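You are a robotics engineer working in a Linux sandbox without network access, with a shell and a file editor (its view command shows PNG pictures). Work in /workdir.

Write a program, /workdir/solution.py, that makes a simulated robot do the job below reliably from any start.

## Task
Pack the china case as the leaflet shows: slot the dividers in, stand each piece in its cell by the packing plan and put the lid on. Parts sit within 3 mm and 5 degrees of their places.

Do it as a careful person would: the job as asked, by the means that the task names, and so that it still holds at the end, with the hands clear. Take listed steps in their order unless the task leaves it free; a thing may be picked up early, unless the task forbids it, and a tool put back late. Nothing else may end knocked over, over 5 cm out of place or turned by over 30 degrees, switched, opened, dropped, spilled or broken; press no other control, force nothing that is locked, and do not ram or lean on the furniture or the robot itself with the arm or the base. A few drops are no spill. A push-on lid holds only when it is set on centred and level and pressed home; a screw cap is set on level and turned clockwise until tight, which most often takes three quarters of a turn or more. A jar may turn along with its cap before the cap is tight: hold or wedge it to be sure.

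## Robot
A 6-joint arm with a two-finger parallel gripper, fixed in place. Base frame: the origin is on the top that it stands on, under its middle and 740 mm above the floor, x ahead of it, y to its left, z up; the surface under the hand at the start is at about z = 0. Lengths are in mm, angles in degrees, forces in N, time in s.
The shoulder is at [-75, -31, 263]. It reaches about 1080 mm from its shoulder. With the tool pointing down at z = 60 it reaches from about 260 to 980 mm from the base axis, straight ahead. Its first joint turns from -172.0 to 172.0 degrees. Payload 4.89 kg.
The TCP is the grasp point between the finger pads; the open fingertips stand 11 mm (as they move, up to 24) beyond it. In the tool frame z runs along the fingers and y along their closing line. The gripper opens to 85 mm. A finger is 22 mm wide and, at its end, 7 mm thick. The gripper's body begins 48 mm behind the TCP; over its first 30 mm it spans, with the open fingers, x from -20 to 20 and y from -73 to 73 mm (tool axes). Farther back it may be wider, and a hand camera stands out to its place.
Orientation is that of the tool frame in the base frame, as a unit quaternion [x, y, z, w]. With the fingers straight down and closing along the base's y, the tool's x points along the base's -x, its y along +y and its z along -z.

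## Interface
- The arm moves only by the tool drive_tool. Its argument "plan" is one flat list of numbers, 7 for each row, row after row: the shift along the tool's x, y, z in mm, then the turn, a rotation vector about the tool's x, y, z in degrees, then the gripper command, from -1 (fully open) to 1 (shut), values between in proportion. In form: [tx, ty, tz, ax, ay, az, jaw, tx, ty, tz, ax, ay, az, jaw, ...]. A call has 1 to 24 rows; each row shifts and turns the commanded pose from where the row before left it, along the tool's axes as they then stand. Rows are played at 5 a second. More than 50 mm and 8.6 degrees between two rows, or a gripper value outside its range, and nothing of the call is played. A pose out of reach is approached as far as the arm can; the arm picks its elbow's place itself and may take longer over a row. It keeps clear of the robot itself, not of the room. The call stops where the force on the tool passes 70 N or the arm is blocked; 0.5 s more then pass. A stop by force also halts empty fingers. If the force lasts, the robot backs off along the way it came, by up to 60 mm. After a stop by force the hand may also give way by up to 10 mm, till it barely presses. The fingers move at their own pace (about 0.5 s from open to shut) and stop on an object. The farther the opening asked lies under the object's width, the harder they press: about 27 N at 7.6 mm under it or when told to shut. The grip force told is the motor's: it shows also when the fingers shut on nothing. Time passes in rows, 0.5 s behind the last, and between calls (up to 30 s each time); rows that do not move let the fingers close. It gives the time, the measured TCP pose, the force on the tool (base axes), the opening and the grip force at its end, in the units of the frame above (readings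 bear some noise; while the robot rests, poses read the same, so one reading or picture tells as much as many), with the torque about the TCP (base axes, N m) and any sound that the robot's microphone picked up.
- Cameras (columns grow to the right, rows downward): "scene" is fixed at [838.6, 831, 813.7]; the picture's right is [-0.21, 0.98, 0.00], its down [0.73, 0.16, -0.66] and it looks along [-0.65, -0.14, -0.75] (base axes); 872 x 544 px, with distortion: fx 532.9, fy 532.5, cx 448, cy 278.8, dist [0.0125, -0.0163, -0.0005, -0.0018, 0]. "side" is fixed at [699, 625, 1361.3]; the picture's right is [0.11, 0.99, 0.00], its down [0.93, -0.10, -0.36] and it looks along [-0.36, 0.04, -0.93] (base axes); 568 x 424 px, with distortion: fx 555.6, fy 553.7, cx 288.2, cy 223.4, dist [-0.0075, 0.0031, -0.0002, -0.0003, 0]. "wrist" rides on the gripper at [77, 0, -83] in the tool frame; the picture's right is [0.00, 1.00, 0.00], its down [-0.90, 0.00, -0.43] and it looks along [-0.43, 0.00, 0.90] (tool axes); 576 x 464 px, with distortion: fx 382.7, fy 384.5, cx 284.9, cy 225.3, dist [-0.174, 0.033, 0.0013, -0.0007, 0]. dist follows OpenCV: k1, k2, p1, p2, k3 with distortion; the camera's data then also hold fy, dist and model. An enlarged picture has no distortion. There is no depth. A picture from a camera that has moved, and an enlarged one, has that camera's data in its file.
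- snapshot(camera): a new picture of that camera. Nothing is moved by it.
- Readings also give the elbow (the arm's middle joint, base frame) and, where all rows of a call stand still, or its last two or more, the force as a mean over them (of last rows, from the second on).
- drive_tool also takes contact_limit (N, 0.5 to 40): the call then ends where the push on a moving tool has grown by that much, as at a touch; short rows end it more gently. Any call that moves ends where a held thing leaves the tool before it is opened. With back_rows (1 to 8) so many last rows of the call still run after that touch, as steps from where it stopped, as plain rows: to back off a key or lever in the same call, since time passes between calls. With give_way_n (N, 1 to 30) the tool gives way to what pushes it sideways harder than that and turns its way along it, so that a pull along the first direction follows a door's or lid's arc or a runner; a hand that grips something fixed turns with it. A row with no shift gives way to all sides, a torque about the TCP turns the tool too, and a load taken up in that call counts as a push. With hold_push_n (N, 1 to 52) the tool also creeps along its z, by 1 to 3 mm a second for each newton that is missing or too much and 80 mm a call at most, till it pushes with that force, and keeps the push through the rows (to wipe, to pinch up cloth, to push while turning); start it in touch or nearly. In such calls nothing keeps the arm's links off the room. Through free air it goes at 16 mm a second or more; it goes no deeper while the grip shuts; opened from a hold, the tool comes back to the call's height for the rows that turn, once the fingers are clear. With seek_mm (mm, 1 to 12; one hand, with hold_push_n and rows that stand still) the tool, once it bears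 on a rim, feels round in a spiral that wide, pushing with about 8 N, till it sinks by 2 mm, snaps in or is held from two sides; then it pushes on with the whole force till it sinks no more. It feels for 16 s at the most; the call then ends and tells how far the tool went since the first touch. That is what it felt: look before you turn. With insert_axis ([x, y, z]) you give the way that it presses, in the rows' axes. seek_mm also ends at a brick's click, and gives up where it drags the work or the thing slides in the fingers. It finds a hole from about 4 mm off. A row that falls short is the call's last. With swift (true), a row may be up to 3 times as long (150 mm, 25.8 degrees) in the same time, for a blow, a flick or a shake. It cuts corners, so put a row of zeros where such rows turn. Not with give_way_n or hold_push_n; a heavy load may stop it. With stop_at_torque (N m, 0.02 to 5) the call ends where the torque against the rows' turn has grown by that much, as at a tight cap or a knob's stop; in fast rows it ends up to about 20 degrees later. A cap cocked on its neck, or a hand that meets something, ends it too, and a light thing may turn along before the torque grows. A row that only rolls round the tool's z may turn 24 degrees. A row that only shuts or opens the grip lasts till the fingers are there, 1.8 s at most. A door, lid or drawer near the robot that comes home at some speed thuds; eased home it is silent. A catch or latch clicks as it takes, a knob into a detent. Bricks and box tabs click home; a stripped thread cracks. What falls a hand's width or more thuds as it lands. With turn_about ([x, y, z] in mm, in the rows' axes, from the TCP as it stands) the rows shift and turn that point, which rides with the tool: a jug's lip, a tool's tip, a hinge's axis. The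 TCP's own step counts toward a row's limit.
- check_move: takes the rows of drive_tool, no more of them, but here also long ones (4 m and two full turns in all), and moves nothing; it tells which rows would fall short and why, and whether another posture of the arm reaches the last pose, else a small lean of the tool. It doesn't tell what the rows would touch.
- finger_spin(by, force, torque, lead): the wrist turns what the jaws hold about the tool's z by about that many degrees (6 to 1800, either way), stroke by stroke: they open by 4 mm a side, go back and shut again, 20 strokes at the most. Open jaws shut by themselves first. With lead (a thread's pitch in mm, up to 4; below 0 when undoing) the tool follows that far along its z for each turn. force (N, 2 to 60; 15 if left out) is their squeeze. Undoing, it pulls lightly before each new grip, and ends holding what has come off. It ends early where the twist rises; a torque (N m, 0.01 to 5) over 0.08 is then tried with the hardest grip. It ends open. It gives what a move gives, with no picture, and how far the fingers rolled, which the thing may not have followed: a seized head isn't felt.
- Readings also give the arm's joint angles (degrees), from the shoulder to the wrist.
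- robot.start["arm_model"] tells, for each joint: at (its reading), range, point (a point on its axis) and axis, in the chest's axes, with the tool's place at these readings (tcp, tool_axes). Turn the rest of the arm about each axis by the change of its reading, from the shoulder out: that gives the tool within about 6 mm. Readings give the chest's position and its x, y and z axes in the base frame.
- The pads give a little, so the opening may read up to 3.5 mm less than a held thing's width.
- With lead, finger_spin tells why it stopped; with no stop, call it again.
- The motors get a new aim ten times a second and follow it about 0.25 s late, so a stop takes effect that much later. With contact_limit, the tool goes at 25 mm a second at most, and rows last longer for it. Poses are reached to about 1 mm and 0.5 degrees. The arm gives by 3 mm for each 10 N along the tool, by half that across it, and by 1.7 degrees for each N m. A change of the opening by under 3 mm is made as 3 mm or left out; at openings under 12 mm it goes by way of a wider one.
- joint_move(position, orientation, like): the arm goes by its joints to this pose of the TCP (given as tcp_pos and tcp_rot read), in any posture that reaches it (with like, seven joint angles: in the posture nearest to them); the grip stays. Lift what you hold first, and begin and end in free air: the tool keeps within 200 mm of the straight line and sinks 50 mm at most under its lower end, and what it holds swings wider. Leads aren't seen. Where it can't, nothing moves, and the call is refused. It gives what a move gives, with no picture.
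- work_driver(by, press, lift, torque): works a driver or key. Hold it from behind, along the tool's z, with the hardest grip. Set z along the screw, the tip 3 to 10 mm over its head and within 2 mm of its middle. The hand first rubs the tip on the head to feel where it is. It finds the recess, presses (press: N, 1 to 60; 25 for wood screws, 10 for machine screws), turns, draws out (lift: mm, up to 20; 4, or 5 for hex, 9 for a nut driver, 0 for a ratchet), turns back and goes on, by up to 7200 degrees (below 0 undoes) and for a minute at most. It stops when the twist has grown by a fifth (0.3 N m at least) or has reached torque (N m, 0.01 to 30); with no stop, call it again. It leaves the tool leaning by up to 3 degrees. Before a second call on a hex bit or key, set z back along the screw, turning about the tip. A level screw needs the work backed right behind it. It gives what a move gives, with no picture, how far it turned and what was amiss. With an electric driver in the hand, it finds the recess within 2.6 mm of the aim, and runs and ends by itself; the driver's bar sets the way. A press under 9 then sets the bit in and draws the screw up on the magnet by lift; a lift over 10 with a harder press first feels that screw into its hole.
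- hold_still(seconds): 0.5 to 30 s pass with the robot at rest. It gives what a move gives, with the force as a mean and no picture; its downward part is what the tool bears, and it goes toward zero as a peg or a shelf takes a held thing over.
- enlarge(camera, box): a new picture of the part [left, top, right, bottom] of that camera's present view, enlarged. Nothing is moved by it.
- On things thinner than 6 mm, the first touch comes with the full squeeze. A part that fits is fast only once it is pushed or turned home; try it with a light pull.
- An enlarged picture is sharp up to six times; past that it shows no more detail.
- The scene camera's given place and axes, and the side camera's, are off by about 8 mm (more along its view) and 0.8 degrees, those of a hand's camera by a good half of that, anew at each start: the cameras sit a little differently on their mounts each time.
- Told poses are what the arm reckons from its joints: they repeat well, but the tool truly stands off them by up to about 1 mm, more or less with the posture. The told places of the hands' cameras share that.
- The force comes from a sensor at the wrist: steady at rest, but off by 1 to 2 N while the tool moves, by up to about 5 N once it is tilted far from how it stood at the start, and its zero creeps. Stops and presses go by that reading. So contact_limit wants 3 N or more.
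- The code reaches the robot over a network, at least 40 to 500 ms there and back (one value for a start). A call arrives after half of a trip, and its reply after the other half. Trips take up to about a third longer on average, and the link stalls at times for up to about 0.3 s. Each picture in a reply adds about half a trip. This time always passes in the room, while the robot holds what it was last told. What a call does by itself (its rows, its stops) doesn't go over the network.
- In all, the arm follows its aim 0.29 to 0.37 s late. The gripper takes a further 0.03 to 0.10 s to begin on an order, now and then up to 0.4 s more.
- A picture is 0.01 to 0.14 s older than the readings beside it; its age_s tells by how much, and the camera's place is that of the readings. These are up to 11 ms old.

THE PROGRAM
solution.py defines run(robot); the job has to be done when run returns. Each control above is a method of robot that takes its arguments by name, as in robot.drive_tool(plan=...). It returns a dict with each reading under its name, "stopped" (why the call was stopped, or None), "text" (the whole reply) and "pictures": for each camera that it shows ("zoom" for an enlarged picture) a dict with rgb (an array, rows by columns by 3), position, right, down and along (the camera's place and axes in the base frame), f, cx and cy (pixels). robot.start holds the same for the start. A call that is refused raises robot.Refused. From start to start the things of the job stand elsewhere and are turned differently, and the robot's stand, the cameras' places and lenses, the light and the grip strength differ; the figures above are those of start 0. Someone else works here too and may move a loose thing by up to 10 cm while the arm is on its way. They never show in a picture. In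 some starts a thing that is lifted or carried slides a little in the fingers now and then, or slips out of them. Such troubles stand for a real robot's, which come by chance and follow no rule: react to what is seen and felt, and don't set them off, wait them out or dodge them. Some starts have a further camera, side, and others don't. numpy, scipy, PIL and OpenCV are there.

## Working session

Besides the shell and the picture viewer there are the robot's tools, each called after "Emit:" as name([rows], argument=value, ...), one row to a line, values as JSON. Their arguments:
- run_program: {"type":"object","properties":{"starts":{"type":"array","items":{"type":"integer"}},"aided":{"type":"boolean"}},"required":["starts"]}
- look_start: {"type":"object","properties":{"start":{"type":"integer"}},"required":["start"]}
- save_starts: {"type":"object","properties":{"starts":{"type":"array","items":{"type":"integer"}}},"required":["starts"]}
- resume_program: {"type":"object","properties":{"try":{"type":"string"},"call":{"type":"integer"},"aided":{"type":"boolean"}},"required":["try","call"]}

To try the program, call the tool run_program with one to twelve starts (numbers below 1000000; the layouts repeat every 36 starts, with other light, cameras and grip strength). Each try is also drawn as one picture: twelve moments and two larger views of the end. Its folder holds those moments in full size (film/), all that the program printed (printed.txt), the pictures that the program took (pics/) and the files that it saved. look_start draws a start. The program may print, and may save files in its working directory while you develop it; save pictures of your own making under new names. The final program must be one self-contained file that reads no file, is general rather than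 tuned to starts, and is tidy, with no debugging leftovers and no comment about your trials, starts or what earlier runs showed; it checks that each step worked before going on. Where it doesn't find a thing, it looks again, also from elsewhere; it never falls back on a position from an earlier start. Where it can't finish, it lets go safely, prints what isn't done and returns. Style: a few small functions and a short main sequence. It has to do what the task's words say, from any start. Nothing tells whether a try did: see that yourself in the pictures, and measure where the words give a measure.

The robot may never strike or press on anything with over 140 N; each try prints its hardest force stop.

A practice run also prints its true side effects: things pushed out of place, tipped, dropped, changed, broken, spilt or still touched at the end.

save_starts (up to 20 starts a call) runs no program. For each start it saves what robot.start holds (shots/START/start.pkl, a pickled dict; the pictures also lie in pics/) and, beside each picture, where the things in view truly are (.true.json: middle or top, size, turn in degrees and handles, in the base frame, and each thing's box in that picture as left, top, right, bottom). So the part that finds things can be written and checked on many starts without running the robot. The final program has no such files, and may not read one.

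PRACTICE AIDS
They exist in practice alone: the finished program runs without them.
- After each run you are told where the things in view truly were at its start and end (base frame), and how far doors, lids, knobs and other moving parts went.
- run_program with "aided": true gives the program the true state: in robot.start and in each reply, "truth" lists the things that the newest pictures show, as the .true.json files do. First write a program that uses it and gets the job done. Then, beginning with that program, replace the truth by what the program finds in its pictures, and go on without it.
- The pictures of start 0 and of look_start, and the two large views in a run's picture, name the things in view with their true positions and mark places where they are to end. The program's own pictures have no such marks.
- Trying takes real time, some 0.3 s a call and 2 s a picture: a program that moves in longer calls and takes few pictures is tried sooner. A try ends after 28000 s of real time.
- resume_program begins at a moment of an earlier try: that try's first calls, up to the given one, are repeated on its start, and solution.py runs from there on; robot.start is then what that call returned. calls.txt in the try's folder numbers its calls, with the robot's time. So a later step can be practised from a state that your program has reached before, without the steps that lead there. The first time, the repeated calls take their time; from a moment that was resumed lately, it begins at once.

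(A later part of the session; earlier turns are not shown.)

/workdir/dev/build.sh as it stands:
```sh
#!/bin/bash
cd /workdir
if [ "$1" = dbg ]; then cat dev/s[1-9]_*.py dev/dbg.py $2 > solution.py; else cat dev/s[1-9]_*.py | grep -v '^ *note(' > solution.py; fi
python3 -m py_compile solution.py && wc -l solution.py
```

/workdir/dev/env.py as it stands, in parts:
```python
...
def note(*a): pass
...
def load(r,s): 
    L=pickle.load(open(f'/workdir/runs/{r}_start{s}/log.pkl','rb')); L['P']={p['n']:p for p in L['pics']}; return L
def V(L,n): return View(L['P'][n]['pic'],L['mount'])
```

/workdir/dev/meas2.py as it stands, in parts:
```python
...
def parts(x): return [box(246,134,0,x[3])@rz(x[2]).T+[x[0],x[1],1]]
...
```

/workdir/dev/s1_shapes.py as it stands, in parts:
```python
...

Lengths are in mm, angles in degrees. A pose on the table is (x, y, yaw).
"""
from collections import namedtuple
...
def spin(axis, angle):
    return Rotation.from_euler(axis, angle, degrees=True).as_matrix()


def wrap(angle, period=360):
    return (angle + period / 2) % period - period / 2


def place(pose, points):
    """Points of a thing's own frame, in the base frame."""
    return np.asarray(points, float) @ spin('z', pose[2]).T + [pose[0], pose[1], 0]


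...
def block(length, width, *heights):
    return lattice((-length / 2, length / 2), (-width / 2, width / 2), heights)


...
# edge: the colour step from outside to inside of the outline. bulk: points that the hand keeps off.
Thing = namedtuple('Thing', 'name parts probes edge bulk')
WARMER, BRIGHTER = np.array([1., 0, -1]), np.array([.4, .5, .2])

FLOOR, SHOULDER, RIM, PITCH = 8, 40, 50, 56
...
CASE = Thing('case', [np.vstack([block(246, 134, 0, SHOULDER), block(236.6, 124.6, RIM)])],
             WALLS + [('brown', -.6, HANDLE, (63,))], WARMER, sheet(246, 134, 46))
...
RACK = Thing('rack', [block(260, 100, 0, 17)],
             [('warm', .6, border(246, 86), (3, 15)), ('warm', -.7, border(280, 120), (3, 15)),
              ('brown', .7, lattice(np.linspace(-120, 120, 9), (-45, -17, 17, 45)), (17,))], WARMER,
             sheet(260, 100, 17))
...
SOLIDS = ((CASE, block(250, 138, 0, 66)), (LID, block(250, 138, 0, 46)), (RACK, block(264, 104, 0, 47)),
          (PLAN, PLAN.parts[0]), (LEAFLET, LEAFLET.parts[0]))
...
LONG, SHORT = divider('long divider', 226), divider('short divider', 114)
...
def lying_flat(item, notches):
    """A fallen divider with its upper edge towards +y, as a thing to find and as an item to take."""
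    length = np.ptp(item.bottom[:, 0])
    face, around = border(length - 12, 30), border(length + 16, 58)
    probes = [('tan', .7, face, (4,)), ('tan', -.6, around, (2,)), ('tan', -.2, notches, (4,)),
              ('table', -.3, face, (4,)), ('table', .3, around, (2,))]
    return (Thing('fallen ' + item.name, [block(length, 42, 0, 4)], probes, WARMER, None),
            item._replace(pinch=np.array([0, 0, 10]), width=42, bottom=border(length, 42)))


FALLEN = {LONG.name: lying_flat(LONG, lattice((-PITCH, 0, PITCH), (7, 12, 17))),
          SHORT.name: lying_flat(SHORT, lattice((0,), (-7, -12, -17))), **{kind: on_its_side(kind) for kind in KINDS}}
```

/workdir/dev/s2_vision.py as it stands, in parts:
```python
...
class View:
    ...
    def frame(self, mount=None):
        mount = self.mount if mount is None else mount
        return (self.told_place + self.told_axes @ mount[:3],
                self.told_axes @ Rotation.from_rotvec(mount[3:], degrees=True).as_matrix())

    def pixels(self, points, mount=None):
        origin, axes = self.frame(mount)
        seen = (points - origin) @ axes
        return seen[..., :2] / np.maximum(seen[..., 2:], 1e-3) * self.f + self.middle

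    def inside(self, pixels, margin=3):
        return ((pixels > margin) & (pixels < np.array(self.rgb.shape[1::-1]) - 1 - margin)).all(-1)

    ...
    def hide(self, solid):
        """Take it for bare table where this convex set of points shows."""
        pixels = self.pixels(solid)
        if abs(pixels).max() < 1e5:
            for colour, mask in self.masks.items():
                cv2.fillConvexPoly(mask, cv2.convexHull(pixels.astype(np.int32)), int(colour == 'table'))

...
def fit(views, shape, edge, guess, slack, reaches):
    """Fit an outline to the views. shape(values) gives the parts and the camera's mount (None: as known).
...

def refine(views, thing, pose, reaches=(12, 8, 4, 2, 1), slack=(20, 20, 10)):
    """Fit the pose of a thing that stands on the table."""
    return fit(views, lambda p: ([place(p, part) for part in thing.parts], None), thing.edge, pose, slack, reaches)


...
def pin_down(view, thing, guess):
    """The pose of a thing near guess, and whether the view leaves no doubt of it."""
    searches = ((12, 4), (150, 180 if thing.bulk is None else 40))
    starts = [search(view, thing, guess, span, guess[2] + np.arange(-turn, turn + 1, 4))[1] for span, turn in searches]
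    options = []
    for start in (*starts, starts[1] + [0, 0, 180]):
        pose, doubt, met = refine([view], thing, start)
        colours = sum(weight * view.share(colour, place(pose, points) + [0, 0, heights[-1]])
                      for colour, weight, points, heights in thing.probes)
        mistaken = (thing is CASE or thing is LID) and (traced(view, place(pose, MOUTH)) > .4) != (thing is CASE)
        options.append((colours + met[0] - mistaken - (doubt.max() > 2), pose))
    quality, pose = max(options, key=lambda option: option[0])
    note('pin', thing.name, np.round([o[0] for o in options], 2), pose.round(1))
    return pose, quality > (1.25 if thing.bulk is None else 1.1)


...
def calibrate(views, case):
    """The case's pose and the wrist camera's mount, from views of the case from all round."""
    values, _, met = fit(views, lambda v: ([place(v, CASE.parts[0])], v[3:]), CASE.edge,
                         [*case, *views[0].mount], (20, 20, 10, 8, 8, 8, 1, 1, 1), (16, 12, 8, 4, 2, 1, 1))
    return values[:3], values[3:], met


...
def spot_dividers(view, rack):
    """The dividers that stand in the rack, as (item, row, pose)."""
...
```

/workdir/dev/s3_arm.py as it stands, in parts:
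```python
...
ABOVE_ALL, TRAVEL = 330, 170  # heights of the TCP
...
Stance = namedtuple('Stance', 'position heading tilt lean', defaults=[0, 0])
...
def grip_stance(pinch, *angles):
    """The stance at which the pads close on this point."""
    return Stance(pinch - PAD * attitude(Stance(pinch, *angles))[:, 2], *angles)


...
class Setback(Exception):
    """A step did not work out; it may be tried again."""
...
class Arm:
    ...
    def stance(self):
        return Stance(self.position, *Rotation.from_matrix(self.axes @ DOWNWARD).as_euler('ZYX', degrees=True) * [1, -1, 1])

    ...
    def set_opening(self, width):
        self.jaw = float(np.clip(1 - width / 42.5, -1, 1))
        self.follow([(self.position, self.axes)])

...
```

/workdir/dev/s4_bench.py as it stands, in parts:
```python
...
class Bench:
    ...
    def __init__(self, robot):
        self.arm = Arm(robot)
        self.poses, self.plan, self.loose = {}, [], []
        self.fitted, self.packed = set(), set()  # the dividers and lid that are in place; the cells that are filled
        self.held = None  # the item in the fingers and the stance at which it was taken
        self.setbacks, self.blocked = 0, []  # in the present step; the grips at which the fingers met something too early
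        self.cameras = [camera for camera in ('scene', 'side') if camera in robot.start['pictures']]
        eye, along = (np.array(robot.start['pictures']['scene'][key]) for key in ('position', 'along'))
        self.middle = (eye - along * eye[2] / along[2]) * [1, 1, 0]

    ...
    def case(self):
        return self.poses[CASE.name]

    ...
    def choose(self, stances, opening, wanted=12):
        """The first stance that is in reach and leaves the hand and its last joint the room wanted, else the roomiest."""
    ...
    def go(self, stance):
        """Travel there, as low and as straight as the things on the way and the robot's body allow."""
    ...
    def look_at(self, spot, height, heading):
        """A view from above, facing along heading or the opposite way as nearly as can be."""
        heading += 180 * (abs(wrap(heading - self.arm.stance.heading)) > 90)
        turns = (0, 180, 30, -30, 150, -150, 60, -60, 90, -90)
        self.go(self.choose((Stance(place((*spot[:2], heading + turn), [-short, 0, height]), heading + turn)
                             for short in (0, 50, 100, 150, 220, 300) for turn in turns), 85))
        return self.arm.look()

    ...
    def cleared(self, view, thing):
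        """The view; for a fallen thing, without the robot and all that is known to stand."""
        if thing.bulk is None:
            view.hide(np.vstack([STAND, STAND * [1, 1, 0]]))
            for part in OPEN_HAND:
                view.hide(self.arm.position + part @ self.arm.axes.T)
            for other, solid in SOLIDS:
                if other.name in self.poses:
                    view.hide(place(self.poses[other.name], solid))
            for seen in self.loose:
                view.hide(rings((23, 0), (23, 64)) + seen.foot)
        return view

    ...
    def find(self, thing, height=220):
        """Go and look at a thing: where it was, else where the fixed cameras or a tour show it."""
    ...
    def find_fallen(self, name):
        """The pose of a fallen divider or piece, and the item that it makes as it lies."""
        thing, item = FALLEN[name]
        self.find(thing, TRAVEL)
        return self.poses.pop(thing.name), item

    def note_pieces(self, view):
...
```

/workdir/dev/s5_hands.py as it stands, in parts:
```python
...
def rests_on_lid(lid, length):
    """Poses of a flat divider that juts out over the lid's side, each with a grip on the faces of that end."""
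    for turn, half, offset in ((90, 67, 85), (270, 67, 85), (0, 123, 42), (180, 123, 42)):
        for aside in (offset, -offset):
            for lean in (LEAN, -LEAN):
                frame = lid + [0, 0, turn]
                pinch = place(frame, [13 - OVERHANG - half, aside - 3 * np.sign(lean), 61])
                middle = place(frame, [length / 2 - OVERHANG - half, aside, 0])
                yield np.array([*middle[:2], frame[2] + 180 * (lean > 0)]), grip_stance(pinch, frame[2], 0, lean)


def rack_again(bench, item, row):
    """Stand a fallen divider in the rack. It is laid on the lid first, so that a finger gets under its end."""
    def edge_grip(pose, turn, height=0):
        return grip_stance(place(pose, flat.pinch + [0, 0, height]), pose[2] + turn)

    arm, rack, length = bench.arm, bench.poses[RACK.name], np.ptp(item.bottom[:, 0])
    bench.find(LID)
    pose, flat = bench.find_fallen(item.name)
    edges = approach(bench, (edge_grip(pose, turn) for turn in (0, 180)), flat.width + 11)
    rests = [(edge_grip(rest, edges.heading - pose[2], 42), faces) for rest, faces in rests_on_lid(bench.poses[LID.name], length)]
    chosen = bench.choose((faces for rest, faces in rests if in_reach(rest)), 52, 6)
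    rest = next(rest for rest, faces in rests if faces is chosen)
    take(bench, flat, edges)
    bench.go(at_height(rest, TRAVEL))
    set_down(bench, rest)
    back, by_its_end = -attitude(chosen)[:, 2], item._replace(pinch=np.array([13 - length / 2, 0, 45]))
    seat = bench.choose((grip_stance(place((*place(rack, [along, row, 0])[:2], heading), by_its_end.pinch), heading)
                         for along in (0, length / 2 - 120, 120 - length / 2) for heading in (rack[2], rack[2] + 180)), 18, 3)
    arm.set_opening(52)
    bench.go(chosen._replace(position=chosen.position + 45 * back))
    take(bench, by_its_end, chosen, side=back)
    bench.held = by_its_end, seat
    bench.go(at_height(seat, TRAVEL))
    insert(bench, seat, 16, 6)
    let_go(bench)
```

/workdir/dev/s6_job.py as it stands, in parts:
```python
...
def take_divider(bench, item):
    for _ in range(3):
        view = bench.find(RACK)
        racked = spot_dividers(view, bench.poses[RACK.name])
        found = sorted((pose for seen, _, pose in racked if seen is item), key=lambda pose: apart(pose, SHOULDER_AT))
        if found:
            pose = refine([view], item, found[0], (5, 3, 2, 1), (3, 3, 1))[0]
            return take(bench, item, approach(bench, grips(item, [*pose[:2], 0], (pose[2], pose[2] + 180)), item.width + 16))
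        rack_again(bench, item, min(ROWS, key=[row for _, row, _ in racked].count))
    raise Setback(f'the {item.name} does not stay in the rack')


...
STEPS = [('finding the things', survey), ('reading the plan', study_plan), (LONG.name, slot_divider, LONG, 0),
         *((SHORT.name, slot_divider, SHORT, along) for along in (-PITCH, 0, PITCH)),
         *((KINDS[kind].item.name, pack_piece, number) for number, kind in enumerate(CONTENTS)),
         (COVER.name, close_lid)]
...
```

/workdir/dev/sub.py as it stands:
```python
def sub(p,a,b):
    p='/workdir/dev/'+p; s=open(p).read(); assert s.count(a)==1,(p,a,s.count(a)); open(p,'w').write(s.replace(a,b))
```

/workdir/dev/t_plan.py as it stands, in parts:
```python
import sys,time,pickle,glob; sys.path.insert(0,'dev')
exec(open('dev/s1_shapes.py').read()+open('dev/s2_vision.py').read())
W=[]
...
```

View /workdir/v/a.png

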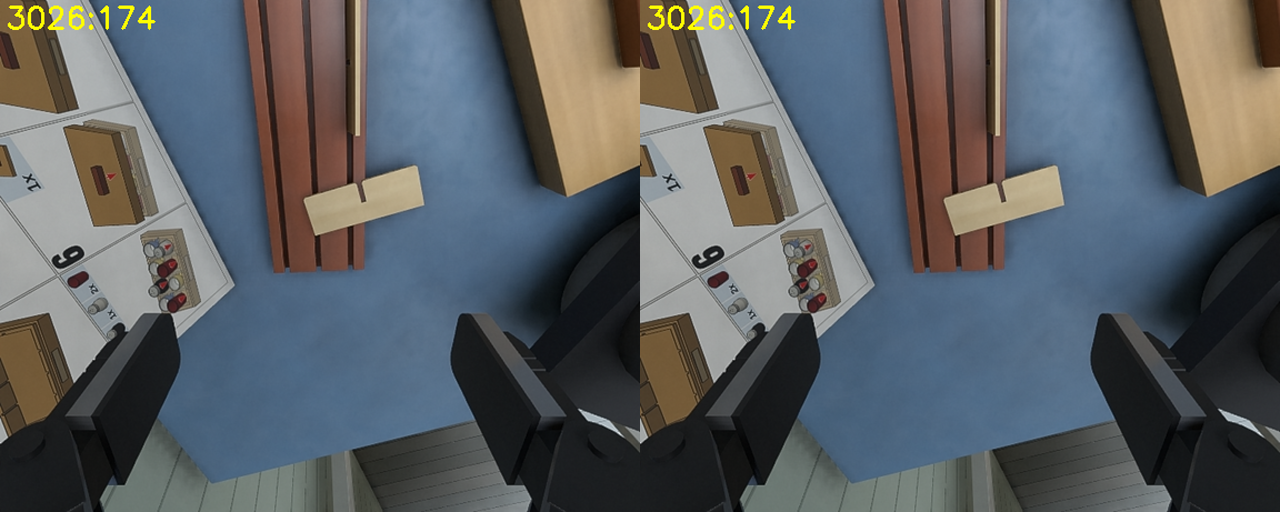

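```bash
cd /workdir; cp -r dev old/dev_v5 2>/dev/null; cat dev/x_div.py; python3 - <<'E'
exec(open('/workdir/dev/sub.py').read())
sub('s1_shapes.py','''A pose on the table is (x, y, yaw).
''','''A pose on the table is (x, y, yaw);
a thing that may lie propped up has (height, roll, pitch) as well.
''')
sub('s1_shapes.py','''    return np.asarray(points, float) @ spin('z', pose[2]).T + [pose[0], pose[1], 0]
''','''    x, y, yaw, height, roll, pitch = (*pose, 0, 0, 0)[:6]
    return np.asarray(points, float) @ spin('ZYX', (yaw, pitch, roll)).T + [x, y, height]
''')
sub('s1_shapes.py','''Thing = namedtuple('Thing', 'name parts probes edge bulk')
WARMER, BRIGHTER = np.array([1., 0, -1]), np.array([.4, .5, .2])
''','''# slack: how far its pose may be fitted.
Thing = namedtuple('Thing', 'name parts probes edge bulk slack', defaults=[(20, 20, 10)])
WARMER, BRIGHTER, YELLOWER = np.array([1., 0, -1]), np.array([.4, .5, .2]), np.array([.5, .6, -.5])
''')
sub('s1_shapes.py','''probes, WARMER, None),
            item._replace(pinch=np.array([0, 0, 10])''','''probes, YELLOWER, None, (20, 20, 10, 15, 8, 6)),
            item._replace(pinch=np.array([0, 0, 10])''')
sub('s2_vision.py','''def refine(views, thing, pose, reaches=(12, 8, 4, 2, 1), slack=(20, 20, 10)):
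    """Fit the pose of a thing that stands on the table."""
    return fit(views, lambda p: ([place(p, part) for part in thing.parts], None), thing.edge, pose, slack, reaches)
''','''def refine(views, thing, pose, reaches=(12, 8, 4, 2, 1), slack=None):
    """Fit the pose of a thing on the table."""
    slack = slack or thing.slack
    return fit(views, lambda p: ([place(p, part) for part in thing.parts], None), thing.edge,
               (*pose, 0, 0, 0)[:len(slack)], slack, reaches)
''')
sub('s2_vision.py','(doubt.max() > 2)','(doubt[:3].max() > 2)')
sub('s4_bench.py','''            for other, solid in SOLIDS:
                if other.name in self.poses:
                    view.hide(place(self.poses[other.name], solid))
''','''            for other, solid in SOLIDS:
                if other.name in self.poses and not (other is RACK and thing.edge is YELLOWER):  # a divider shows on it
                    view.hide(place(self.poses[other.name], solid))
            for item, _, pose in self.racked:
                view.hide(place(pose, block(np.ptp(item.bottom[:, 0]) + 6, 8, 15, 49)))
''')
sub('s4_bench.py','''        self.poses, self.plan, self.loose = {}, [], []
''','''        self.poses, self.plan = {}, []
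        self.loose, self.racked = [], []  # the pieces that stand about; the dividers in the rack
''')
sub('s4_bench.py','''        self.find(thing, TRAVEL)
        return self.poses.pop(thing.name), item
''','''        view = self.find(thing, TRAVEL)
        pose = self.poses.pop(thing.name)
        if len(pose) > 3:  # it takes a second view to tell how it is propped up
            pose = refine([view, self.look_at(pose, TRAVEL, pose[2])], thing, pose)[0]
            note('propped', pose.round(1))
            pose[3:] *= pose[3] > 4
        return pose, item
''')
sub('s5_hands.py','''    def edge_grip(pose, turn, height=0):
        return grip_stance(place(pose, flat.pinch + [0, 0, height]), pose[2] + turn)
''','''    def edge_grip(pose, turn):
        roll, pitch = np.multiply(pose[4:], np.cos(np.radians(turn)))
        return grip_stance(place(pose, flat.pinch), pose[2] + turn, -pitch, roll)
''')
sub('s5_hands.py','edge_grip(rest, edges.heading - pose[2], 42)','edge_grip(rest, edges.heading - pose[2])')
sub('s5_hands.py','yield np.array([*middle[:2], frame[2] + 180 * (lean > 0)]), grip','yield (*middle[:2], frame[2] + 180 * (lean > 0), 42, 0, 0), grip')
sub('s6_job.py','''        racked = spot_dividers(view, bench.poses[RACK.name])
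        found = sorted((pose for seen, _, pose in racked if''','''        bench.racked = spot_dividers(view, bench.poses[RACK.name])
        found = sorted((pose for seen, _, pose in bench.racked if''')
sub('s6_job.py','[row for _, row, _ in racked]','[row for _, row, _ in bench.racked]')
E
cat > /tmp/t.py <<'E'
exec(open('/workdir/dev/env.py').read())
L=load('031',3026); thing=FALLEN['short divider'][0]
for n in sorted(L['P']):
    p=L['P'][n]
    if 174<=n<420 and p['camera']=='wrist':
        v=V(L,n)
        if v.inside(v.pixels(np.array([[369.,42,19]])),70).all():
            pose,sure=pin_down(v,thing,np.array([375.,50,35]))
            print(n,p['pos'],pose,sure,[ (t['centre'],t['yaw'],t['tilt']) for t in p['truth'] if t['name']=='short divider' and t['tilt']>30])
E
python3 /tmp/t.py; grep -n "starts\[1\] + " dev/s2_vision.py; grep -n "^def within" -A3 dev/s1_shapes.py; python3 -m timeit -s "from scipy.spatial.transform import Rotation as R" "R.from_euler('ZYX',(1.,2,3),degrees=True).as_matrix()"; python3 -m timeit -s "from scipy.spatial.transform import Rotation as R" "R.from_euler('z',1.,degrees=True).as_matrix()"
```

```text
# practice: let the long and one short divider fall on the table
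STEPS[:] = STEPS[:6]
_take, DROPPED = take, set()
def take(bench, item, stance, **k):
    _take(bench, item, stance, **k)
    if (item is LONG or item is SHORT) and item.name not in DROPPED:
        DROPPED.add(item.name); arm = bench.arm; ob = bench.obstacles()
        spots = bench.bare_spots(); spot = max(spots[:40], key=lambda s: min(ob.query(s + [0, 0, 30])[0], 130) - apart(s, arm.position) / 30)
        bench.go(Stance(spot + [0, 0, TRAVEL], stance.heading + 25, 0, 12)); arm.move(at_height(arm.stance, 90)); arm.set_opening(20)
        raise Setback('TEST drop')
174 [429.   30.1 279.9] [368.77  41.03  41.97  16.41  -4.21   1.25] True [([371.0, 43.0, 19.0], 41.0, 90)]
184 [437.3  18.7 219.5] [369.51  40.74  41.52  16.18  -1.82  -0.59] True [([371.0, 43.0, 19.0], 41.0, 90)]
228 [434.6  18.2 220.5] [367.49  40.01  41.1   16.26  -1.32  -0.67] True [([369.0, 42.0, 19.0], 41.0, 90)]
233 [ 260.5 -170.7  220.1] [368.28  49.41  41.07   9.94   0.51  -0.69] False [([369.0, 42.0, 19.0], 41.0, 90)]
270 [469.2  96.8 330.4] [364.42  38.1   41.53  11.52  -0.56   1.39] True [([369.0, 42.0, 19.0], 41.0, 90)]
277 [474.7 -62.5 330. ] [364.76  40.34  41.39  15.63  -4.19   0.4 ] True [([369.0, 42.0, 19.0], 41.0, 90)]
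281 [351.9  48.7 169.4] [367.43  40.88  41.33  16.76  -3.15   0.67] True [([369.0, 42.0, 19.0], 41.0, 90)]
286 [506.5 176.3 170.1] [366.78  37.09  41.32  17.57  -0.4   -1.15] True [([369.0, 42.0, 19.0], 41.0, 90)]
334 [ 421.9 -212.9  330.4] [362.11  46.79  40.13  10.18  -2.96  -1.33] False [([369.0, 42.0, 19.0], 41.0, 90)]
338 [359.3  54.6 169.9] [367.53  41.23  41.31  16.9   -3.51   0.63] True [([369.0, 42.0, 19.0], 41.0, 90)]
341 [ 315.1 -333.9  328.9] [364.91  62.17  39.99   0.31  -0.56  -1.58] False [([369.0, 42.0, 19.0], 41.0, 90)]
363 [430.4  16.5 219.8] [367.29  39.73  41.1   16.21  -1.06  -0.58] True [([369.0, 42.0, 19.0], 41.0, 90)]
368 [ 262.  -170.4  220.4] [369.01  50.19 221.34   9.9   -0.39  -0.36] False [([369.0, 42.0, 19.0], 41.0, 90)]
224:    for start in (*starts, starts[1] + [0, 0, 180]):
37:def within(pose, spot, along, across):
38-    """Whether a spot lies in a rectangle about the pose."""
39-    return (abs(place((0, 0, -pose[2]), [*(spot[:2] - pose[:2]), 0])[:2]) < (along, across)).all()
40-
50000 loops, best of 5: 9.58 usec per loop
50000 loops, best of 5: 6.38 usec per loop
```

```bash
cd /workdir; python3 - <<'E'
exec(open('/workdir/dev/sub.py').read())
sub('s2_vision.py','place(v, CASE.parts[0])','place(v[:3], CASE.parts[0])')
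E
cat > dev/x_rack.py <<'E'
# practice: let dividers fall over the rack
STEPS[:] = STEPS[:6]
_take, DROPPED = take, []
RNG = np.random.default_rng()
def take(bench, item, stance, **k):
    _take(bench, item, stance, **k)
    key = len(bench.fitted)
    if (item is LONG or item is SHORT) and DROPPED.count(key) < (1 if key == 0 else 2):
        DROPPED.append(key); arm = bench.arm; rng = np.random.default_rng(int(abs(bench.case[0] * 1000)) + len(DROPPED))
        rack = bench.poses[RACK.name]
        opts = (Stance(place(rack, [rng.uniform(-80, 80), rng.uniform(-55, 55), TRAVEL]), stance.heading + rng.uniform(-40, 40), stance.tilt, rng.uniform(-8, 8)) for _ in range(20))
        bench.go(bench.choose(opts, 20)); arm.set_opening(20); arm.robot.hold_still(seconds=1)
        bench.held = None; arm.set_opening(85); bench.look_at(rack, 260, rack[2] + 90)
        note('SETBACK-truth', [(t['name'][0], place((0, 0, -rack[2]), np.array(t['centre']) - [*rack[:2], 0]).round().tolist(), round(wrap(t['yaw'] - rack[2], 180)), t['tilt'])
                               for t in arm.robot.pics[-1]['truth'] if t['name'].endswith('divider') and (t['tilt'] > 6 or t['centre'][2] not in (26, 29))])
        raise Setback('TEST drop')
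E
dev/build.sh dbg dev/x_rack.py
```

```text
1449 solution.py
```

Emit:
run_program(starts=[0,2,7,9,14,16,20,22], aided=true)

```text
start 0: the program ran to its end; ended at 780 s after 748 calls; force stops 0; side effects: none; picture: runs/032_start0/film.png
truly, at the start (base frame, mm): china case middle [216.0, 609.0, 25.0], turned 21.0 degrees; long divider middle [-112.0, 492.0, 26.0], turned 47.0 degrees; short divider middle [-110.0, 391.0, 26.0], turned 47.0 degrees; short divider middle [-11.0, 499.0, 26.0], turned 47.0 degrees; short divider middle [-86.0, 469.0, 26.0], turned 47.0 degrees; egg cup middle [431.0, 762.0, 31.0], turned -52.0 degrees; egg cup middle [463.0, 902.0, 31.0], turned -154.0 degrees; egg cup middle [390.0, 708.0, 31.0], turned 134.0 degrees; egg cup middle [311.0, 931.0, 31.0], turned -59.0 degrees; cordial cup middle [354.0, 818.0, 32.0], turned -110.0 degrees; cordial cup middle [529.0, 834.0, 32.0], turned -7.0 degrees; salt shaker middle [65.0, 776.0, 33.0], turned -26.0 degrees; pepper shaker middle [176.0, 841.0, 33.0], turned 147.0 degrees; china case lid middle [93.0, 326.0, 33.0], turned 53.0 degrees; divider rack middle [-86.0, 469.0, 9.0], turned 47.0 degrees; leaflet middle [-183.0, 749.0, 133.0], turned 45.0 degrees
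truly, at the end (base frame, mm): china case middle [216.0, 609.0, 25.0], turned 21.0 degrees; long divider middle [216.0, 609.0, 29.0], turned -159.0 degrees; short divider middle [-35.0, 408.0, 2.0], turned 50.0 degrees; short divider middle [164.0, 590.0, 29.0], turned 111.0 degrees; short divider middle [-69.0, 483.0, 19.0], turned 77.0 degrees; egg cup middle [431.0, 762.0, 31.0], turned -52.0 degrees; egg cup middle [463.0, 902.0, 31.0], turned -154.0 degrees; egg cup middle [390.0, 708.0, 31.0], turned 134.0 degrees; egg cup middle [311.0, 931.0, 31.0], turned -59.0 degrees; cordial cup middle [354.0, 818.0, 32.0], turned -110.0 degrees; cordial cup middle [529.0, 834.0, 32.0], turned -7.0 degrees; salt shaker middle [65.0, 776.0, 33.0], turned -26.0 degrees; pepper shaker middle [176.0, 841.0, 33.0], turned 147.0 degrees; china case lid middle [93.0, 326.0, 33.0], turned 53.0 degrees; divider rack middle [-83.0, 465.0, 9.0], turned 48.0 degrees; leaflet middle [-183.0, 749.0, 133.0], turned 45.0 degrees
Stopped, as the hand cannot get there. Not done: short divider, short divider.

start 2: the program ran to its end; ended at 706 s after 630 calls; force stops 0; side effects: none; picture: runs/032_start2/film.png
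truly, at the start (base frame, mm): china case middle [503.0, -250.0, 25.0], turned -138.0 degrees; long divider middle [470.0, 36.0, 26.0], turned -64.0 degrees; short divider middle [375.0, 70.0, 26.0], turned -64.0 degrees; short divider middle [440.0, -61.0, 26.0], turned -64.0 degrees; short divider middle [439.0, 20.0, 26.0], turned -64.0 degrees; egg cup middle [656.0, -286.0, 31.0], turned 64.0 degrees; egg cup middle [652.0, -556.0, 31.0], turned 36.0 degrees; egg cup middle [554.0, -402.0, 31.0], turned 121.0 degrees; egg cup middle [837.0, -555.0, 31.0], turned 27.0 degrees; cordial cup middle [611.0, -507.0, 32.0], turned -47.0 degrees; cordial cup middle [896.0, -451.0, 32.0], turned -5.0 degrees; salt shaker middle [796.0, -443.0, 33.0], turned -133.0 degrees; pepper shaker middle [713.0, -217.0, 33.0], turned -24.0 degrees; china case lid middle [264.0, -170.0, 33.0], turned -38.0 degrees; divider rack middle [439.0, 20.0, 9.0], turned -64.0 degrees; leaflet middle [672.0, 110.0, 133.0], turned -47.0 degrees
truly, at the end (base frame, mm): china case middle [503.0, -250.0, 25.0], turned -138.0 degrees; long divider middle [438.0, -16.0, 29.0], turned -64.0 degrees; short divider middle [373.0, 69.0, 26.0], turned -64.0 degrees; short divider middle [438.0, -62.0, 26.0], turned -64.0 degrees; short divider middle [440.0, 21.0, 26.0], turned -64.0 degrees; egg cup middle [656.0, -286.0, 31.0], turned 64.0 degrees; egg cup middle [652.0, -556.0, 31.0], turned 36.0 degrees; egg cup middle [554.0, -402.0, 31.0], turned 121.0 degrees; egg cup middle [837.0, -555.0, 31.0], turned 27.0 degrees; cordial cup middle [611.0, -507.0, 32.0], turned -47.0 degrees; cordial cup middle [896.0, -451.0, 32.0], turned -5.0 degrees; salt shaker middle [796.0, -443.0, 33.0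], turned -133.0 degrees; pepper shaker middle [713.0, -217.0, 33.0], turned -24.0 degrees; china case lid middle [264.0, -170.0, 33.0], turned -38.0 degrees; packing plan middle [947.0, -196.0, 113.0], turned -51.0 degrees; leaflet middle [672.0, 110.0, 133.0], turned -47.0 degrees
Stopped, as the fallen long divider is not to be seen. Not done: long divider, short divider, short divider, short divider.

start 7: the program ran to its end; ended at 327 s after 302 calls; force stops 0; side effects: none; picture: runs/032_start7/film.png
truly, at the start (base frame, mm): china case middle [578.0, -140.0, 25.0], turned -45.0 degrees; long divider middle [484.0, 157.0, 26.0], turned -40.0 degrees; short divider middle [383.0, 151.0, 26.0], turned -40.0 degrees; short divider middle [494.0, 56.0, 26.0], turned -40.0 degrees; short divider middle [461.0, 130.0, 26.0], turned -40.0 degrees; egg cup middle [470.0, -215.0, 31.0], turned 22.0 degrees; egg cup middle [647.0, -357.0, 31.0], turned 4.0 degrees; egg cup middle [858.0, -399.0, 31.0], turned -29.0 degrees; egg cup middle [723.0, -131.0, 31.0], turned -33.0 degrees; cordial cup middle [789.0, -261.0, 32.0], turned -15.0 degrees; cordial cup middle [820.0, -136.0, 32.0], turned -175.0 degrees; salt shaker middle [907.0, -243.0, 33.0], turned 135.0 degrees; pepper shaker middle [911.0, -347.0, 33.0], turned 18.0 degrees; china case lid middle [308.0, -17.0, 33.0], turned -66.0 degrees
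truly, at the end (base frame, mm): china case middle [578.0, -140.0, 25.0], turned -45.0 degrees; long divider middle [528.0, 193.0, 2.0], turned -51.0 degrees; short divider middle [382.0, 150.0, 26.0], turned -40.0 degrees; short divider middle [491.0, 54.0, 26.0], turned -40.0 degrees; short divider middle [460.0, 130.0, 26.0], turned -40.0 degrees; egg cup middle [470.0, -215.0, 31.0], turned 22.0 degrees; egg cup middle [647.0, -357.0, 31.0], turned 4.0 degrees; egg cup middle [858.0, -399.0, 31.0], turned -29.0 degrees; egg cup middle [723.0, -131.0, 31.0], turned -33.0 degrees; cordial cup middle [789.0, -261.0, 32.0], turned -15.0 degrees; cordial cup middle [820.0, -136.0, 32.0], turned -175.0 degrees; salt shaker middle [907.0, -243.0, 33.0], turned 135.0 degrees; pepper shaker middle [911.0, -347.0, 33.0], turned 18.0 degrees; china case lid middle [308.0, -17.0, 33.0], turned -66.0 degrees; leaflet middle [631.0, 272.0, 133.0], turned -51.0 degrees; divider rack middle [458.0, 128.0, 9.0], turned -40.0 degrees
Stopped, as the hand cannot get there. Not done: long divider, short divider, short divider, short divider.

start 9: the program ran to its end; ended at 711 s after 672 calls; force stops 0; side effects: none; picture: runs/032_start9/film.png
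truly, at the start (base frame, mm): china case middle [568.0, -203.0, 25.0], turned 19.0 degrees; long divider middle [511.0, 139.0, 26.0], turned -56.0 degrees; short divider middle [412.0, 161.0, 26.0], turned -56.0 degrees; short divider middle [493.0, 39.0, 26.0], turned -56.0 degrees; short divider middle [481.0, 120.0, 26.0], turned -56.0 degrees; egg cup middle [596.0, -428.0, 31.0], turned -37.0 degrees; egg cup middle [795.0, -320.0, 31.0], turned 140.0 degrees; egg cup middle [930.0, -379.0, 31.0], turned -37.0 degrees; egg cup middle [711.0, -77.0, 31.0], turned -76.0 degrees; cordial cup middle [836.0, -247.0, 32.0], turned -174.0 degrees; cordial cup middle [675.0, -323.0, 32.0], turned 75.0 degrees; salt shaker middle [824.0, -463.0, 33.0], turned -77.0 degrees; pepper shaker middle [1014.0, -367.0, 33.0], turned -51.0 degrees; china case lid middle [293.0, -27.0, 33.0], turned -38.0 degrees
truly, at the end (base frame, mm): china case middle [567.0, -204.0, 25.0], turned 19.0 degrees; long divider middle [567.0, -204.0, 29.0], turned -161.0 degrees; short divider middle [461.0, 84.0, 19.0], turned -56.0 degrees; short divider middle [503.0, 187.0, 15.0], turned -24.0 degrees; short divider middle [514.0, -222.0, 29.0], turned -71.0 degrees; egg cup middle [596.0, -428.0, 31.0], turned -37.0 degrees; egg cup middle [795.0, -320.0, 31.0], turned 140.0 degrees; egg cup middle [930.0, -379.0, 31.0], turned -37.0 degrees; egg cup middle [711.0, -77.0, 31.0], turned -76.0 degrees; cordial cup middle [836.0, -247.0, 32.0], turned -174.0 degrees; cordial cup middle [675.0, -323.0, 32.0], turned 75.0 degrees; salt shaker middle [824.0, -463.0, 33.0], turned -77.0 degrees; pepper shaker middle [1014.0, -367.0, 33.0], turned -51.0 degrees; china case lid middle [293.0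, -27.0, 33.0], turned -38.0 degrees; leaflet middle [686.0, 207.0, 133.0], turned -43.0 degrees; divider rack middle [472.0, 114.0, 9.0], turned -56.0 degrees
Stopped, as the hand cannot get there. Not done: short divider, short divider.

start 14: the program ran to its end; ended at 760 s after 794 calls; force stops 0; side effects: none; picture: runs/032_start14/film.png
truly, at the start (base frame, mm): china case middle [604.0, -180.0, 25.0], turned -46.0 degrees; long divider middle [497.0, 162.0, 26.0], turned -22.0 degrees; short divider middle [403.0, 125.0, 26.0], turned -22.0 degrees; short divider middle [539.0, 70.0, 26.0], turned -22.0 degrees; short divider middle [484.0, 130.0, 26.0], turned -22.0 degrees; egg cup middle [789.0, -269.0, 31.0], turned -61.0 degrees; egg cup middle [560.0, -396.0, 31.0], turned 44.0 degrees; egg cup middle [677.0, -499.0, 31.0], turned -31.0 degrees; egg cup middle [706.0, -321.0, 31.0], turned -88.0 degrees; cordial cup middle [759.0, -169.0, 32.0], turned -127.0 degrees; cordial cup middle [893.0, -163.0, 32.0], turned 66.0 degrees; salt shaker middle [748.0, -44.0, 33.0], turned 14.0 degrees; pepper shaker middle [502.0, -247.0, 33.0], turned 152.0 degrees; china case lid middle [306.0, -146.0, 33.0], turned -61.0 degrees; divider rack middle [484.0, 130.0, 9.0], turned -22.0 degrees; leaflet middle [751.0, 176.0, 133.0], turned -44.0 degrees
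truly, at the end (base frame, mm): china case middle [603.0, -181.0, 25.0], turned -46.0 degrees; long divider middle [604.0, -181.0, 29.0], turned -46.0 degrees; short divider middle [541.0, 88.0, 49.0], turned -32.0 degrees; short divider middle [537.0, 66.0, 26.0], turned -22.0 degrees; short divider middle [484.0, 129.0, 26.0], turned -22.0 degrees; egg cup middle [789.0, -269.0, 31.0], turned -61.0 degrees; egg cup middle [560.0, -396.0, 31.0], turned 44.0 degrees; egg cup middle [677.0, -499.0, 31.0], turned -31.0 degrees; egg cup middle [706.0, -321.0, 31.0], turned -88.0 degrees; cordial cup middle [759.0, -169.0, 32.0], turned -127.0 degrees; cordial cup middle [893.0, -163.0, 32.0], turned 66.0 degrees; salt shaker middle [748.0, -44.0, 33.0], turned 14.0 degrees; pepper shaker middle [502.0, -247.0, 33.0], turned 152.0 degrees; china case lid middle [306.0, -146.0, 33.0], turned -61.0 degrees; packing plan middle [1091.0, -127.0, 113.0], turned -48.0 degrees; leaflet middle [751.0, 177.0, 133.0], turned -44.0 degrees
Stopped, as something is in the way at the short divider. Not done: short divider, short divider, short divider.

start 16: the program ran to its end; ended at 238 s after 299 calls; force stops 0; side effects: none; picture: runs/032_start16/film.png
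truly, at the start (base frame, mm): china case middle [585.0, -261.0, 25.0], turned -179.0 degrees; long divider middle [854.0, -426.0, 26.0], turned 155.0 degrees; short divider middle [950.0, -393.0, 26.0], turned 155.0 degrees; short divider middle [817.0, -332.0, 26.0], turned 155.0 degrees; short divider middle [869.0, -394.0, 26.0], turned 155.0 degrees; egg cup middle [652.0, -142.0, 31.0], turned 159.0 degrees; egg cup middle [323.0, -311.0, 31.0], turned -99.0 degrees; egg cup middle [188.0, -274.0, 31.0], turned -117.0 degrees; egg cup middle [447.0, -454.0, 31.0], turned 136.0 degrees; cordial cup middle [478.0, -100.0, 32.0], turned -175.0 degrees; cordial cup middle [250.0, -17.0, 32.0], turned -59.0 degrees; salt shaker middle [251.0, -397.0, 33.0], turned 39.0 degrees; pepper shaker middle [137.0, -370.0, 33.0], turned 164.0 degrees; china case lid middle [901.0, -99.0, 33.0], turned 176.0 degrees; packing plan middle [284.0, -598.0, 113.0], turned 172.0 degrees
truly, at the end (base frame, mm): china case middle [585.0, -261.0, 25.0], turned -179.0 degrees; long divider middle [871.0, -462.0, 16.0], turned 172.0 degrees; short divider middle [950.0, -392.0, 26.0], turned 155.0 degrees; short divider middle [817.0, -332.0, 26.0], turned 155.0 degrees; short divider middle [870.0, -392.0, 26.0], turned 155.0 degrees; egg cup middle [652.0, -142.0, 31.0], turned 159.0 degrees; egg cup middle [323.0, -311.0, 31.0], turned -99.0 degrees; egg cup middle [188.0, -274.0, 31.0], turned -117.0 degrees; egg cup middle [447.0, -454.0, 31.0], turned 136.0 degrees; cordial cup middle [478.0, -100.0, 32.0], turned -175.0 degrees; cordial cup middle [250.0, -17.0, 32.0], turned -59.0 degrees; salt shaker middle [251.0, -397.0, 33.0], turned 39.0 degrees; pepper shaker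 middle [137.0, -370.0, 33.0], turned 164.0 degrees; china case lid middle [901.0, -99.0, 33.0], turned 176.0 degrees; leaflet middle [750.0, -609.0, 133.0], turned -180.0 degrees; divider rack middle [869.0, -394.0, 9.0], turned 155.0 degrees
Stopped, as the hand cannot get there. Not done: long divider, short divider, short divider, short divider.

start 20: the program ran to its end; ended at 764 s after 655 calls; force stops 3, the hardest at 98 N; side effects: none; picture: runs/032_start20/film.png
truly, at the start (base frame, mm): china case middle [548.0, -203.0, 25.0], turned 22.0 degrees; long divider middle [498.0, 125.0, 26.0], turned -44.0 degrees; short divider middle [396.0, 126.0, 26.0], turned -44.0 degrees; short divider middle [501.0, 24.0, 26.0], turned -44.0 degrees; short divider middle [473.0, 100.0, 26.0], turned -44.0 degrees; egg cup middle [827.0, -471.0, 31.0], turned 48.0 degrees; egg cup middle [931.0, -376.0, 31.0], turned 19.0 degrees; egg cup middle [689.0, -355.0, 31.0], turned -7.0 degrees; egg cup middle [811.0, -98.0, 31.0], turned -11.0 degrees; cordial cup middle [745.0, -218.0, 32.0], turned -123.0 degrees; cordial cup middle [577.0, -475.0, 32.0], turned -76.0 degrees; salt shaker middle [820.0, -296.0, 33.0], turned 4.0 degrees; pepper shaker middle [778.0, -539.0, 33.0], turned -115.0 degrees; china case lid middle [290.0, -50.0, 33.0], turned -60.0 degrees
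truly, at the end (base frame, mm): china case middle [548.0, -203.0, 25.0], turned 22.0 degrees; long divider middle [547.0, -202.0, 29.0], turned -158.0 degrees; short divider middle [570.0, -48.0, 12.0], turned 110.0 degrees; short divider middle [496.0, -223.0, 29.0], turned -68.0 degrees; short divider middle [388.0, 82.0, 15.0], turned -126.0 degrees; egg cup middle [827.0, -471.0, 31.0], turned 48.0 degrees; egg cup middle [931.0, -376.0, 31.0], turned 19.0 degrees; egg cup middle [689.0, -355.0, 31.0], turned -7.0 degrees; egg cup middle [811.0, -98.0, 31.0], turned -11.0 degrees; cordial cup middle [745.0, -218.0, 32.0], turned -123.0 degrees; cordial cup middle [577.0, -475.0, 32.0], turned -76.0 degrees; salt shaker middle [820.0, -296.0, 33.0], turned 4.0 degrees; pepper shaker middle [778.0, -539.0, 33.0], turned -115.0 degrees; china case lid middle [290.0, -50.0, 33.0], turned -60.0 degrees; divider rack middle [471.0, 97.0, 9.0], turned -43.0 degrees; leaflet middle [735.0, 185.0, 133.0], turned -45.0 degrees
Stopped, as the fingers missed the short divider. Not done: short divider, short divider.

start 22: the program ran to its end; ended at 695 s after 748 calls; force stops 0; side effects: none; picture: runs/032_start22/film.png
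truly, at the start (base frame, mm): china case middle [691.0, 165.0, 25.0], turned -46.0 degrees; long divider middle [929.0, 245.0, 26.0], turned -148.0 degrees; short divider middle [955.0, 343.0, 26.0], turned -148.0 degrees; short divider middle [830.0, 267.0, 26.0], turned -148.0 degrees; short divider middle [911.0, 275.0, 26.0], turned -148.0 degrees; egg cup middle [420.0, 38.0, 31.0], turned -50.0 degrees; egg cup middle [423.0, -299.0, 31.0], turned -105.0 degrees; egg cup middle [229.0, -64.0, 31.0], turned -80.0 degrees; egg cup middle [330.0, 68.0, 31.0], turned 75.0 degrees; cordial cup middle [499.0, -59.0, 32.0], turned -91.0 degrees; cordial cup middle [552.0, 112.0, 32.0], turned 47.0 degrees; salt shaker middle [272.0, -158.0, 33.0], turned -37.0 degrees; pepper shaker middle [589.0, 24.0, 33.0], turned -45.0 degrees; china case lid middle [768.0, 462.0, 33.0], turned -161.0 degrees
truly, at the end (base frame, mm): china case middle [691.0, 165.0, 25.0], turned -46.0 degrees; long divider middle [691.0, 165.0, 29.0], turned -46.0 degrees; short divider middle [652.0, 205.0, 29.0], turned -136.0 degrees; short divider middle [933.0, 238.0, 40.0], turned -148.0 degrees; short divider middle [953.0, 223.0, 19.0], turned -104.0 degrees; egg cup middle [420.0, 38.0, 31.0], turned -50.0 degrees; egg cup middle [423.0, -299.0, 31.0], turned -105.0 degrees; egg cup middle [229.0, -64.0, 31.0], turned -80.0 degrees; egg cup middle [330.0, 68.0, 31.0], turned 75.0 degrees; cordial cup middle [499.0, -59.0, 32.0], turned -91.0 degrees; cordial cup middle [552.0, 112.0, 32.0], turned 47.0 degrees; salt shaker middle [272.0, -158.0, 33.0], turned -37.0 degrees; pepper shaker middle [589.0, 24.0, 33.0], turned -45.0 degrees; china case lid middle [768.0, 463.0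, 33.0], turned -161.0 degrees; leaflet middle [988.0, 62.0, 133.0], turned -135.0 degrees; divider rack middle [915.0, 269.0, 9.0], turned -147.0 degrees
Stopped, as the hand cannot get there. Not done: short divider, short divider.
```

```bash
cd /workdir; for s in 0 2 7 9 14 16 20 22; do echo == $s; awk '/^[0-9]/{n=$1} /^# (SETB|propped)|Traceback|Error/{print n, $0}' runs/032_start$s/log.txt | grep -v "TEST drop" | sed 's/  */ /g; s/ # / /; s/SETBACK-*//; s/\.0,/,/g' | cut -c1-100 | awk '{k=$0; sub(/^[0-9]* /,"",k); if(k!=p) print; p=k}' | head -24; done
```

```text
== 0
93 truth [('l', [11, 82, 13.0], 19, 101)]
135 propped [-136.1 534. 65.6 11.6 -11.1 3.6]
241 truth [('s', [-37, 73, 13.0], -30, 102)]
276 truth [('s', [-37, 75, 13.0], -30, 102), ('s', [22, 1, 19.0], 29, 90)]
368 propped [-164. 493.2 17.1 11.9 -12.5 -7.3]
379  the short divider slipped out of the fingers
422 propped [-167. 508.4 35.4 1.4 3. -0.4]
431  something is in the way at the short divider
474 propped [-166.9 508.6 35.4 1.8 2.8 -0.2]
486  the arm was stopped on its way, or lost its load
529 propped [-104.5 551.2 208.5 10.8 16.4 5.7]
600 propped [-34.3 408.9 229.9 1.6 -6.3 -0.3]
609  something is in the way at the short divider
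651 propped [-34.8 408.9 229.9 3.1 -6.5 -0.1]
659  something is in the way at the short divider
701 propped [-34.5 408.8 229.9 2.1 -5.8 -0.4]
701  the hand cannot get there
743 propped [-34.6 409. 229.9 2.3 -6.1 -0.1]
743  the hand cannot get there
== 2
85 truth [('l', [-32, 16, 29.0], 0, 56), ('s', [73, 37, 26.0], 0, 9), ('s', [-74, 37, 26.0], 0, 9), 
176  the fallen long divider is not to be seen
== 7
87 truth [('l', [-11, -92, 2.0], -10, 90)]
118 propped [527.2 191.7 308.9 2.6 1.6 0.7]
127  something is in the way at the long divider
159 propped [526.7 192.2 308.9 2.1 -2.4 -0.5]
168  something is in the way at the long divider
201 propped [526.8 192. 309.1 2.2 3.9 -0.1]
201  the hand cannot get there
232 propped [527. 191.9 309.1 1.8 -3.4 0.3]
232  the hand cannot get there
265 propped [526.7 192. 309.1 1. 3.7 -0. ]
265  the hand cannot get there
297 propped [527. 192.4 309.1 1.1 -2.9 0.1]
297  the hand cannot get there
== 9
86 truth [('l', [28, 100, 2.0], 15, 90), ('s', [75, 31, 26.0], 0, 8), ('s', [1, -4, 26.0], 0, 9)]
118 propped [380.8 84.4 317.9 2.7 4.3 -0.2]
223 truth [('s', [-10, 21, 36.0], 25, 64), ('s', [-74, 37, 26.0], 1, 9), ('s', [1, -2, 26.0], 1, 9)]
260 truth [('s', [-18, 31, 19.0], 0, 90), ('s', [43, -62, 15.0], 32, 103)]
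343 propped [502.5 185.3 336.1 12.9 -13.3 8.3]
343  the hand cannot get there
383 propped [502.4 185.3 336.1 13.2 -13.6 8.5]
383  the hand cannot get there
425 propped [502.3 185.4 336.2 15. -12.7 8.8]
425  the hand cannot get there
467 propped [502.4 185.6 336.2 13.8 -13.9 8.6]
467  the hand cannot get there
548 propped [502.5 185.3 336.2 13.7 -13.7 8.6]
548  the hand cannot get there
584 propped [502.4 185.6 336.1 13.1 -13.7 8.3]
584  the hand cannot get there
668 propped [502.3 185.4 336.1 13.6 -13. 8.5]
668  the hand cannot get there
== 14
89 truth [('l', [-51, 90, 2.0], 9, 90)]
120 propped [497.2 24.5 166.8 3.4 -5.4 -0.1]
224 truth [('s', [-68, 13, 49.0], -10, 90), ('s', [-73, 35, 26.0], 0, 9)]
283 propped [952.4 -68. 56. 51.5 -54.7 -36.5]
283  the hand cannot get there
414  the fallen short divider is not to be seen
725 propped [947. -65.3 52.7 53.1 6.9 -11.2]
725  the hand cannot get there
781 propped [947. -65.3 52.7 52.9 6.5 -11.2]
789  something is in the way at the short divider
== 16
85 truth [('l', [-30, 57, 16.0], 17, 105), ('s', [1, -6, 26.0], 0, 9)]
117 propped [ 871.3 -461.6 172.3 15.4 -14.4 4.6]
117  the hand cannot get there
153 propped [ 871.2 -461.8 532.4 14.7 -14.3 4.8]
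153  the hand cannot get there
189 propped [ 871.1 -461.7 532.3 15.5 -14.4 4.7]
189  the hand cannot get there
224 propped [ 871.2 -461.7 172.4 15.1 -14.2 4.8]
224  the hand cannot get there
259 propped [ 871.3 -461.6 172.3 14.9 -14.8 4.7]
259  the hand cannot get there
295 propped [ 871.3 -461.8 172.3 15.1 -14.5 4.7]
295  the hand cannot get there
== 20
85 truth [('l', [44, -77, 12.0], -10, 75), ('s', [-1, 2, 26.0], 0, 9)]
116 propped [493.8 186.2 125.9 10.7 14.7 2.5]
224 truth [('s', [-180, 26, 11.0], -27, 94), ('s', [-1, 3, 26.0], 0, 9)]
260 truth [('s', [-180, 26, 11.0], -26, 94), ('s', [-75, 42, 26.0], 0, 9), ('s', [5, 58, 18.0], -76,
343 propped [582.9 -41.2 289.8 11.2 -6.9 8.3]
353  the fingers missed the short divider
386 propped [428.2 64.5 60.1 18.7 -1.5 -15.4]
395  the fingers missed the short divider
471 propped [424.2 65.7 421.1 18.3 -0.9 -14.6]
480  the fingers missed the short divider
525 propped [410.1 70.2 58.6 17.2 -0.2 -13.6]
535  the fingers missed the short divider
568 propped [404.3 74.3 55.6 16.1 1.2 -13.5]
577  the fingers missed the short divider
609 propped [389.3 83.1 53.6 14.8 1.1 -12.9]
609  the hand cannot get there
641 propped [388.8 83. 53.5 17.2 1.6 -12.8]
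650  the fingers missed the short divider
== 22
91 truth [('l', [-73, 99, 2.0], 2, 90), ('s', [-74, 38, 26.0], 1, 9)]
122 propped [800.3 315.8 32.9 0.8 2.7 0.1]
224 truth [('s', [-84, 112, 2.0], 88, 90)]
259 truth [('s', [-83, 118, 2.0], 88, 90), ('s', [6, -57, 18.0], 44, 97)]
337 propped [949.1 225.5 256.1 17.4 -12.6 6.7]
337  the hand cannot get there
373 propped [949.3 225.5 256.1 16.9 -11.5 6.8]
373  the hand cannot get there
410 propped [779.1 325.8 119.7 2.1 3.3 -0. ]
499 propped [953.1 223.4 255.7 17.3 -5.4 -0.4]
499  the hand cannot get there
557 propped [952.9 222.9 255.6 18.6 -4.1 -0.7]
557  the hand cannot get there
619 propped [952.9 223.2 255.5 17.7 -5.3 -1.1]
619  the hand cannot get there
682 propped [953. 223. 255.7 18.8 -4. -0.2]
682  the hand cannot get there
744 propped [953.2 223.1 255.4 17.3 -4.5 -1.1]
744  the hand cannot get there
```

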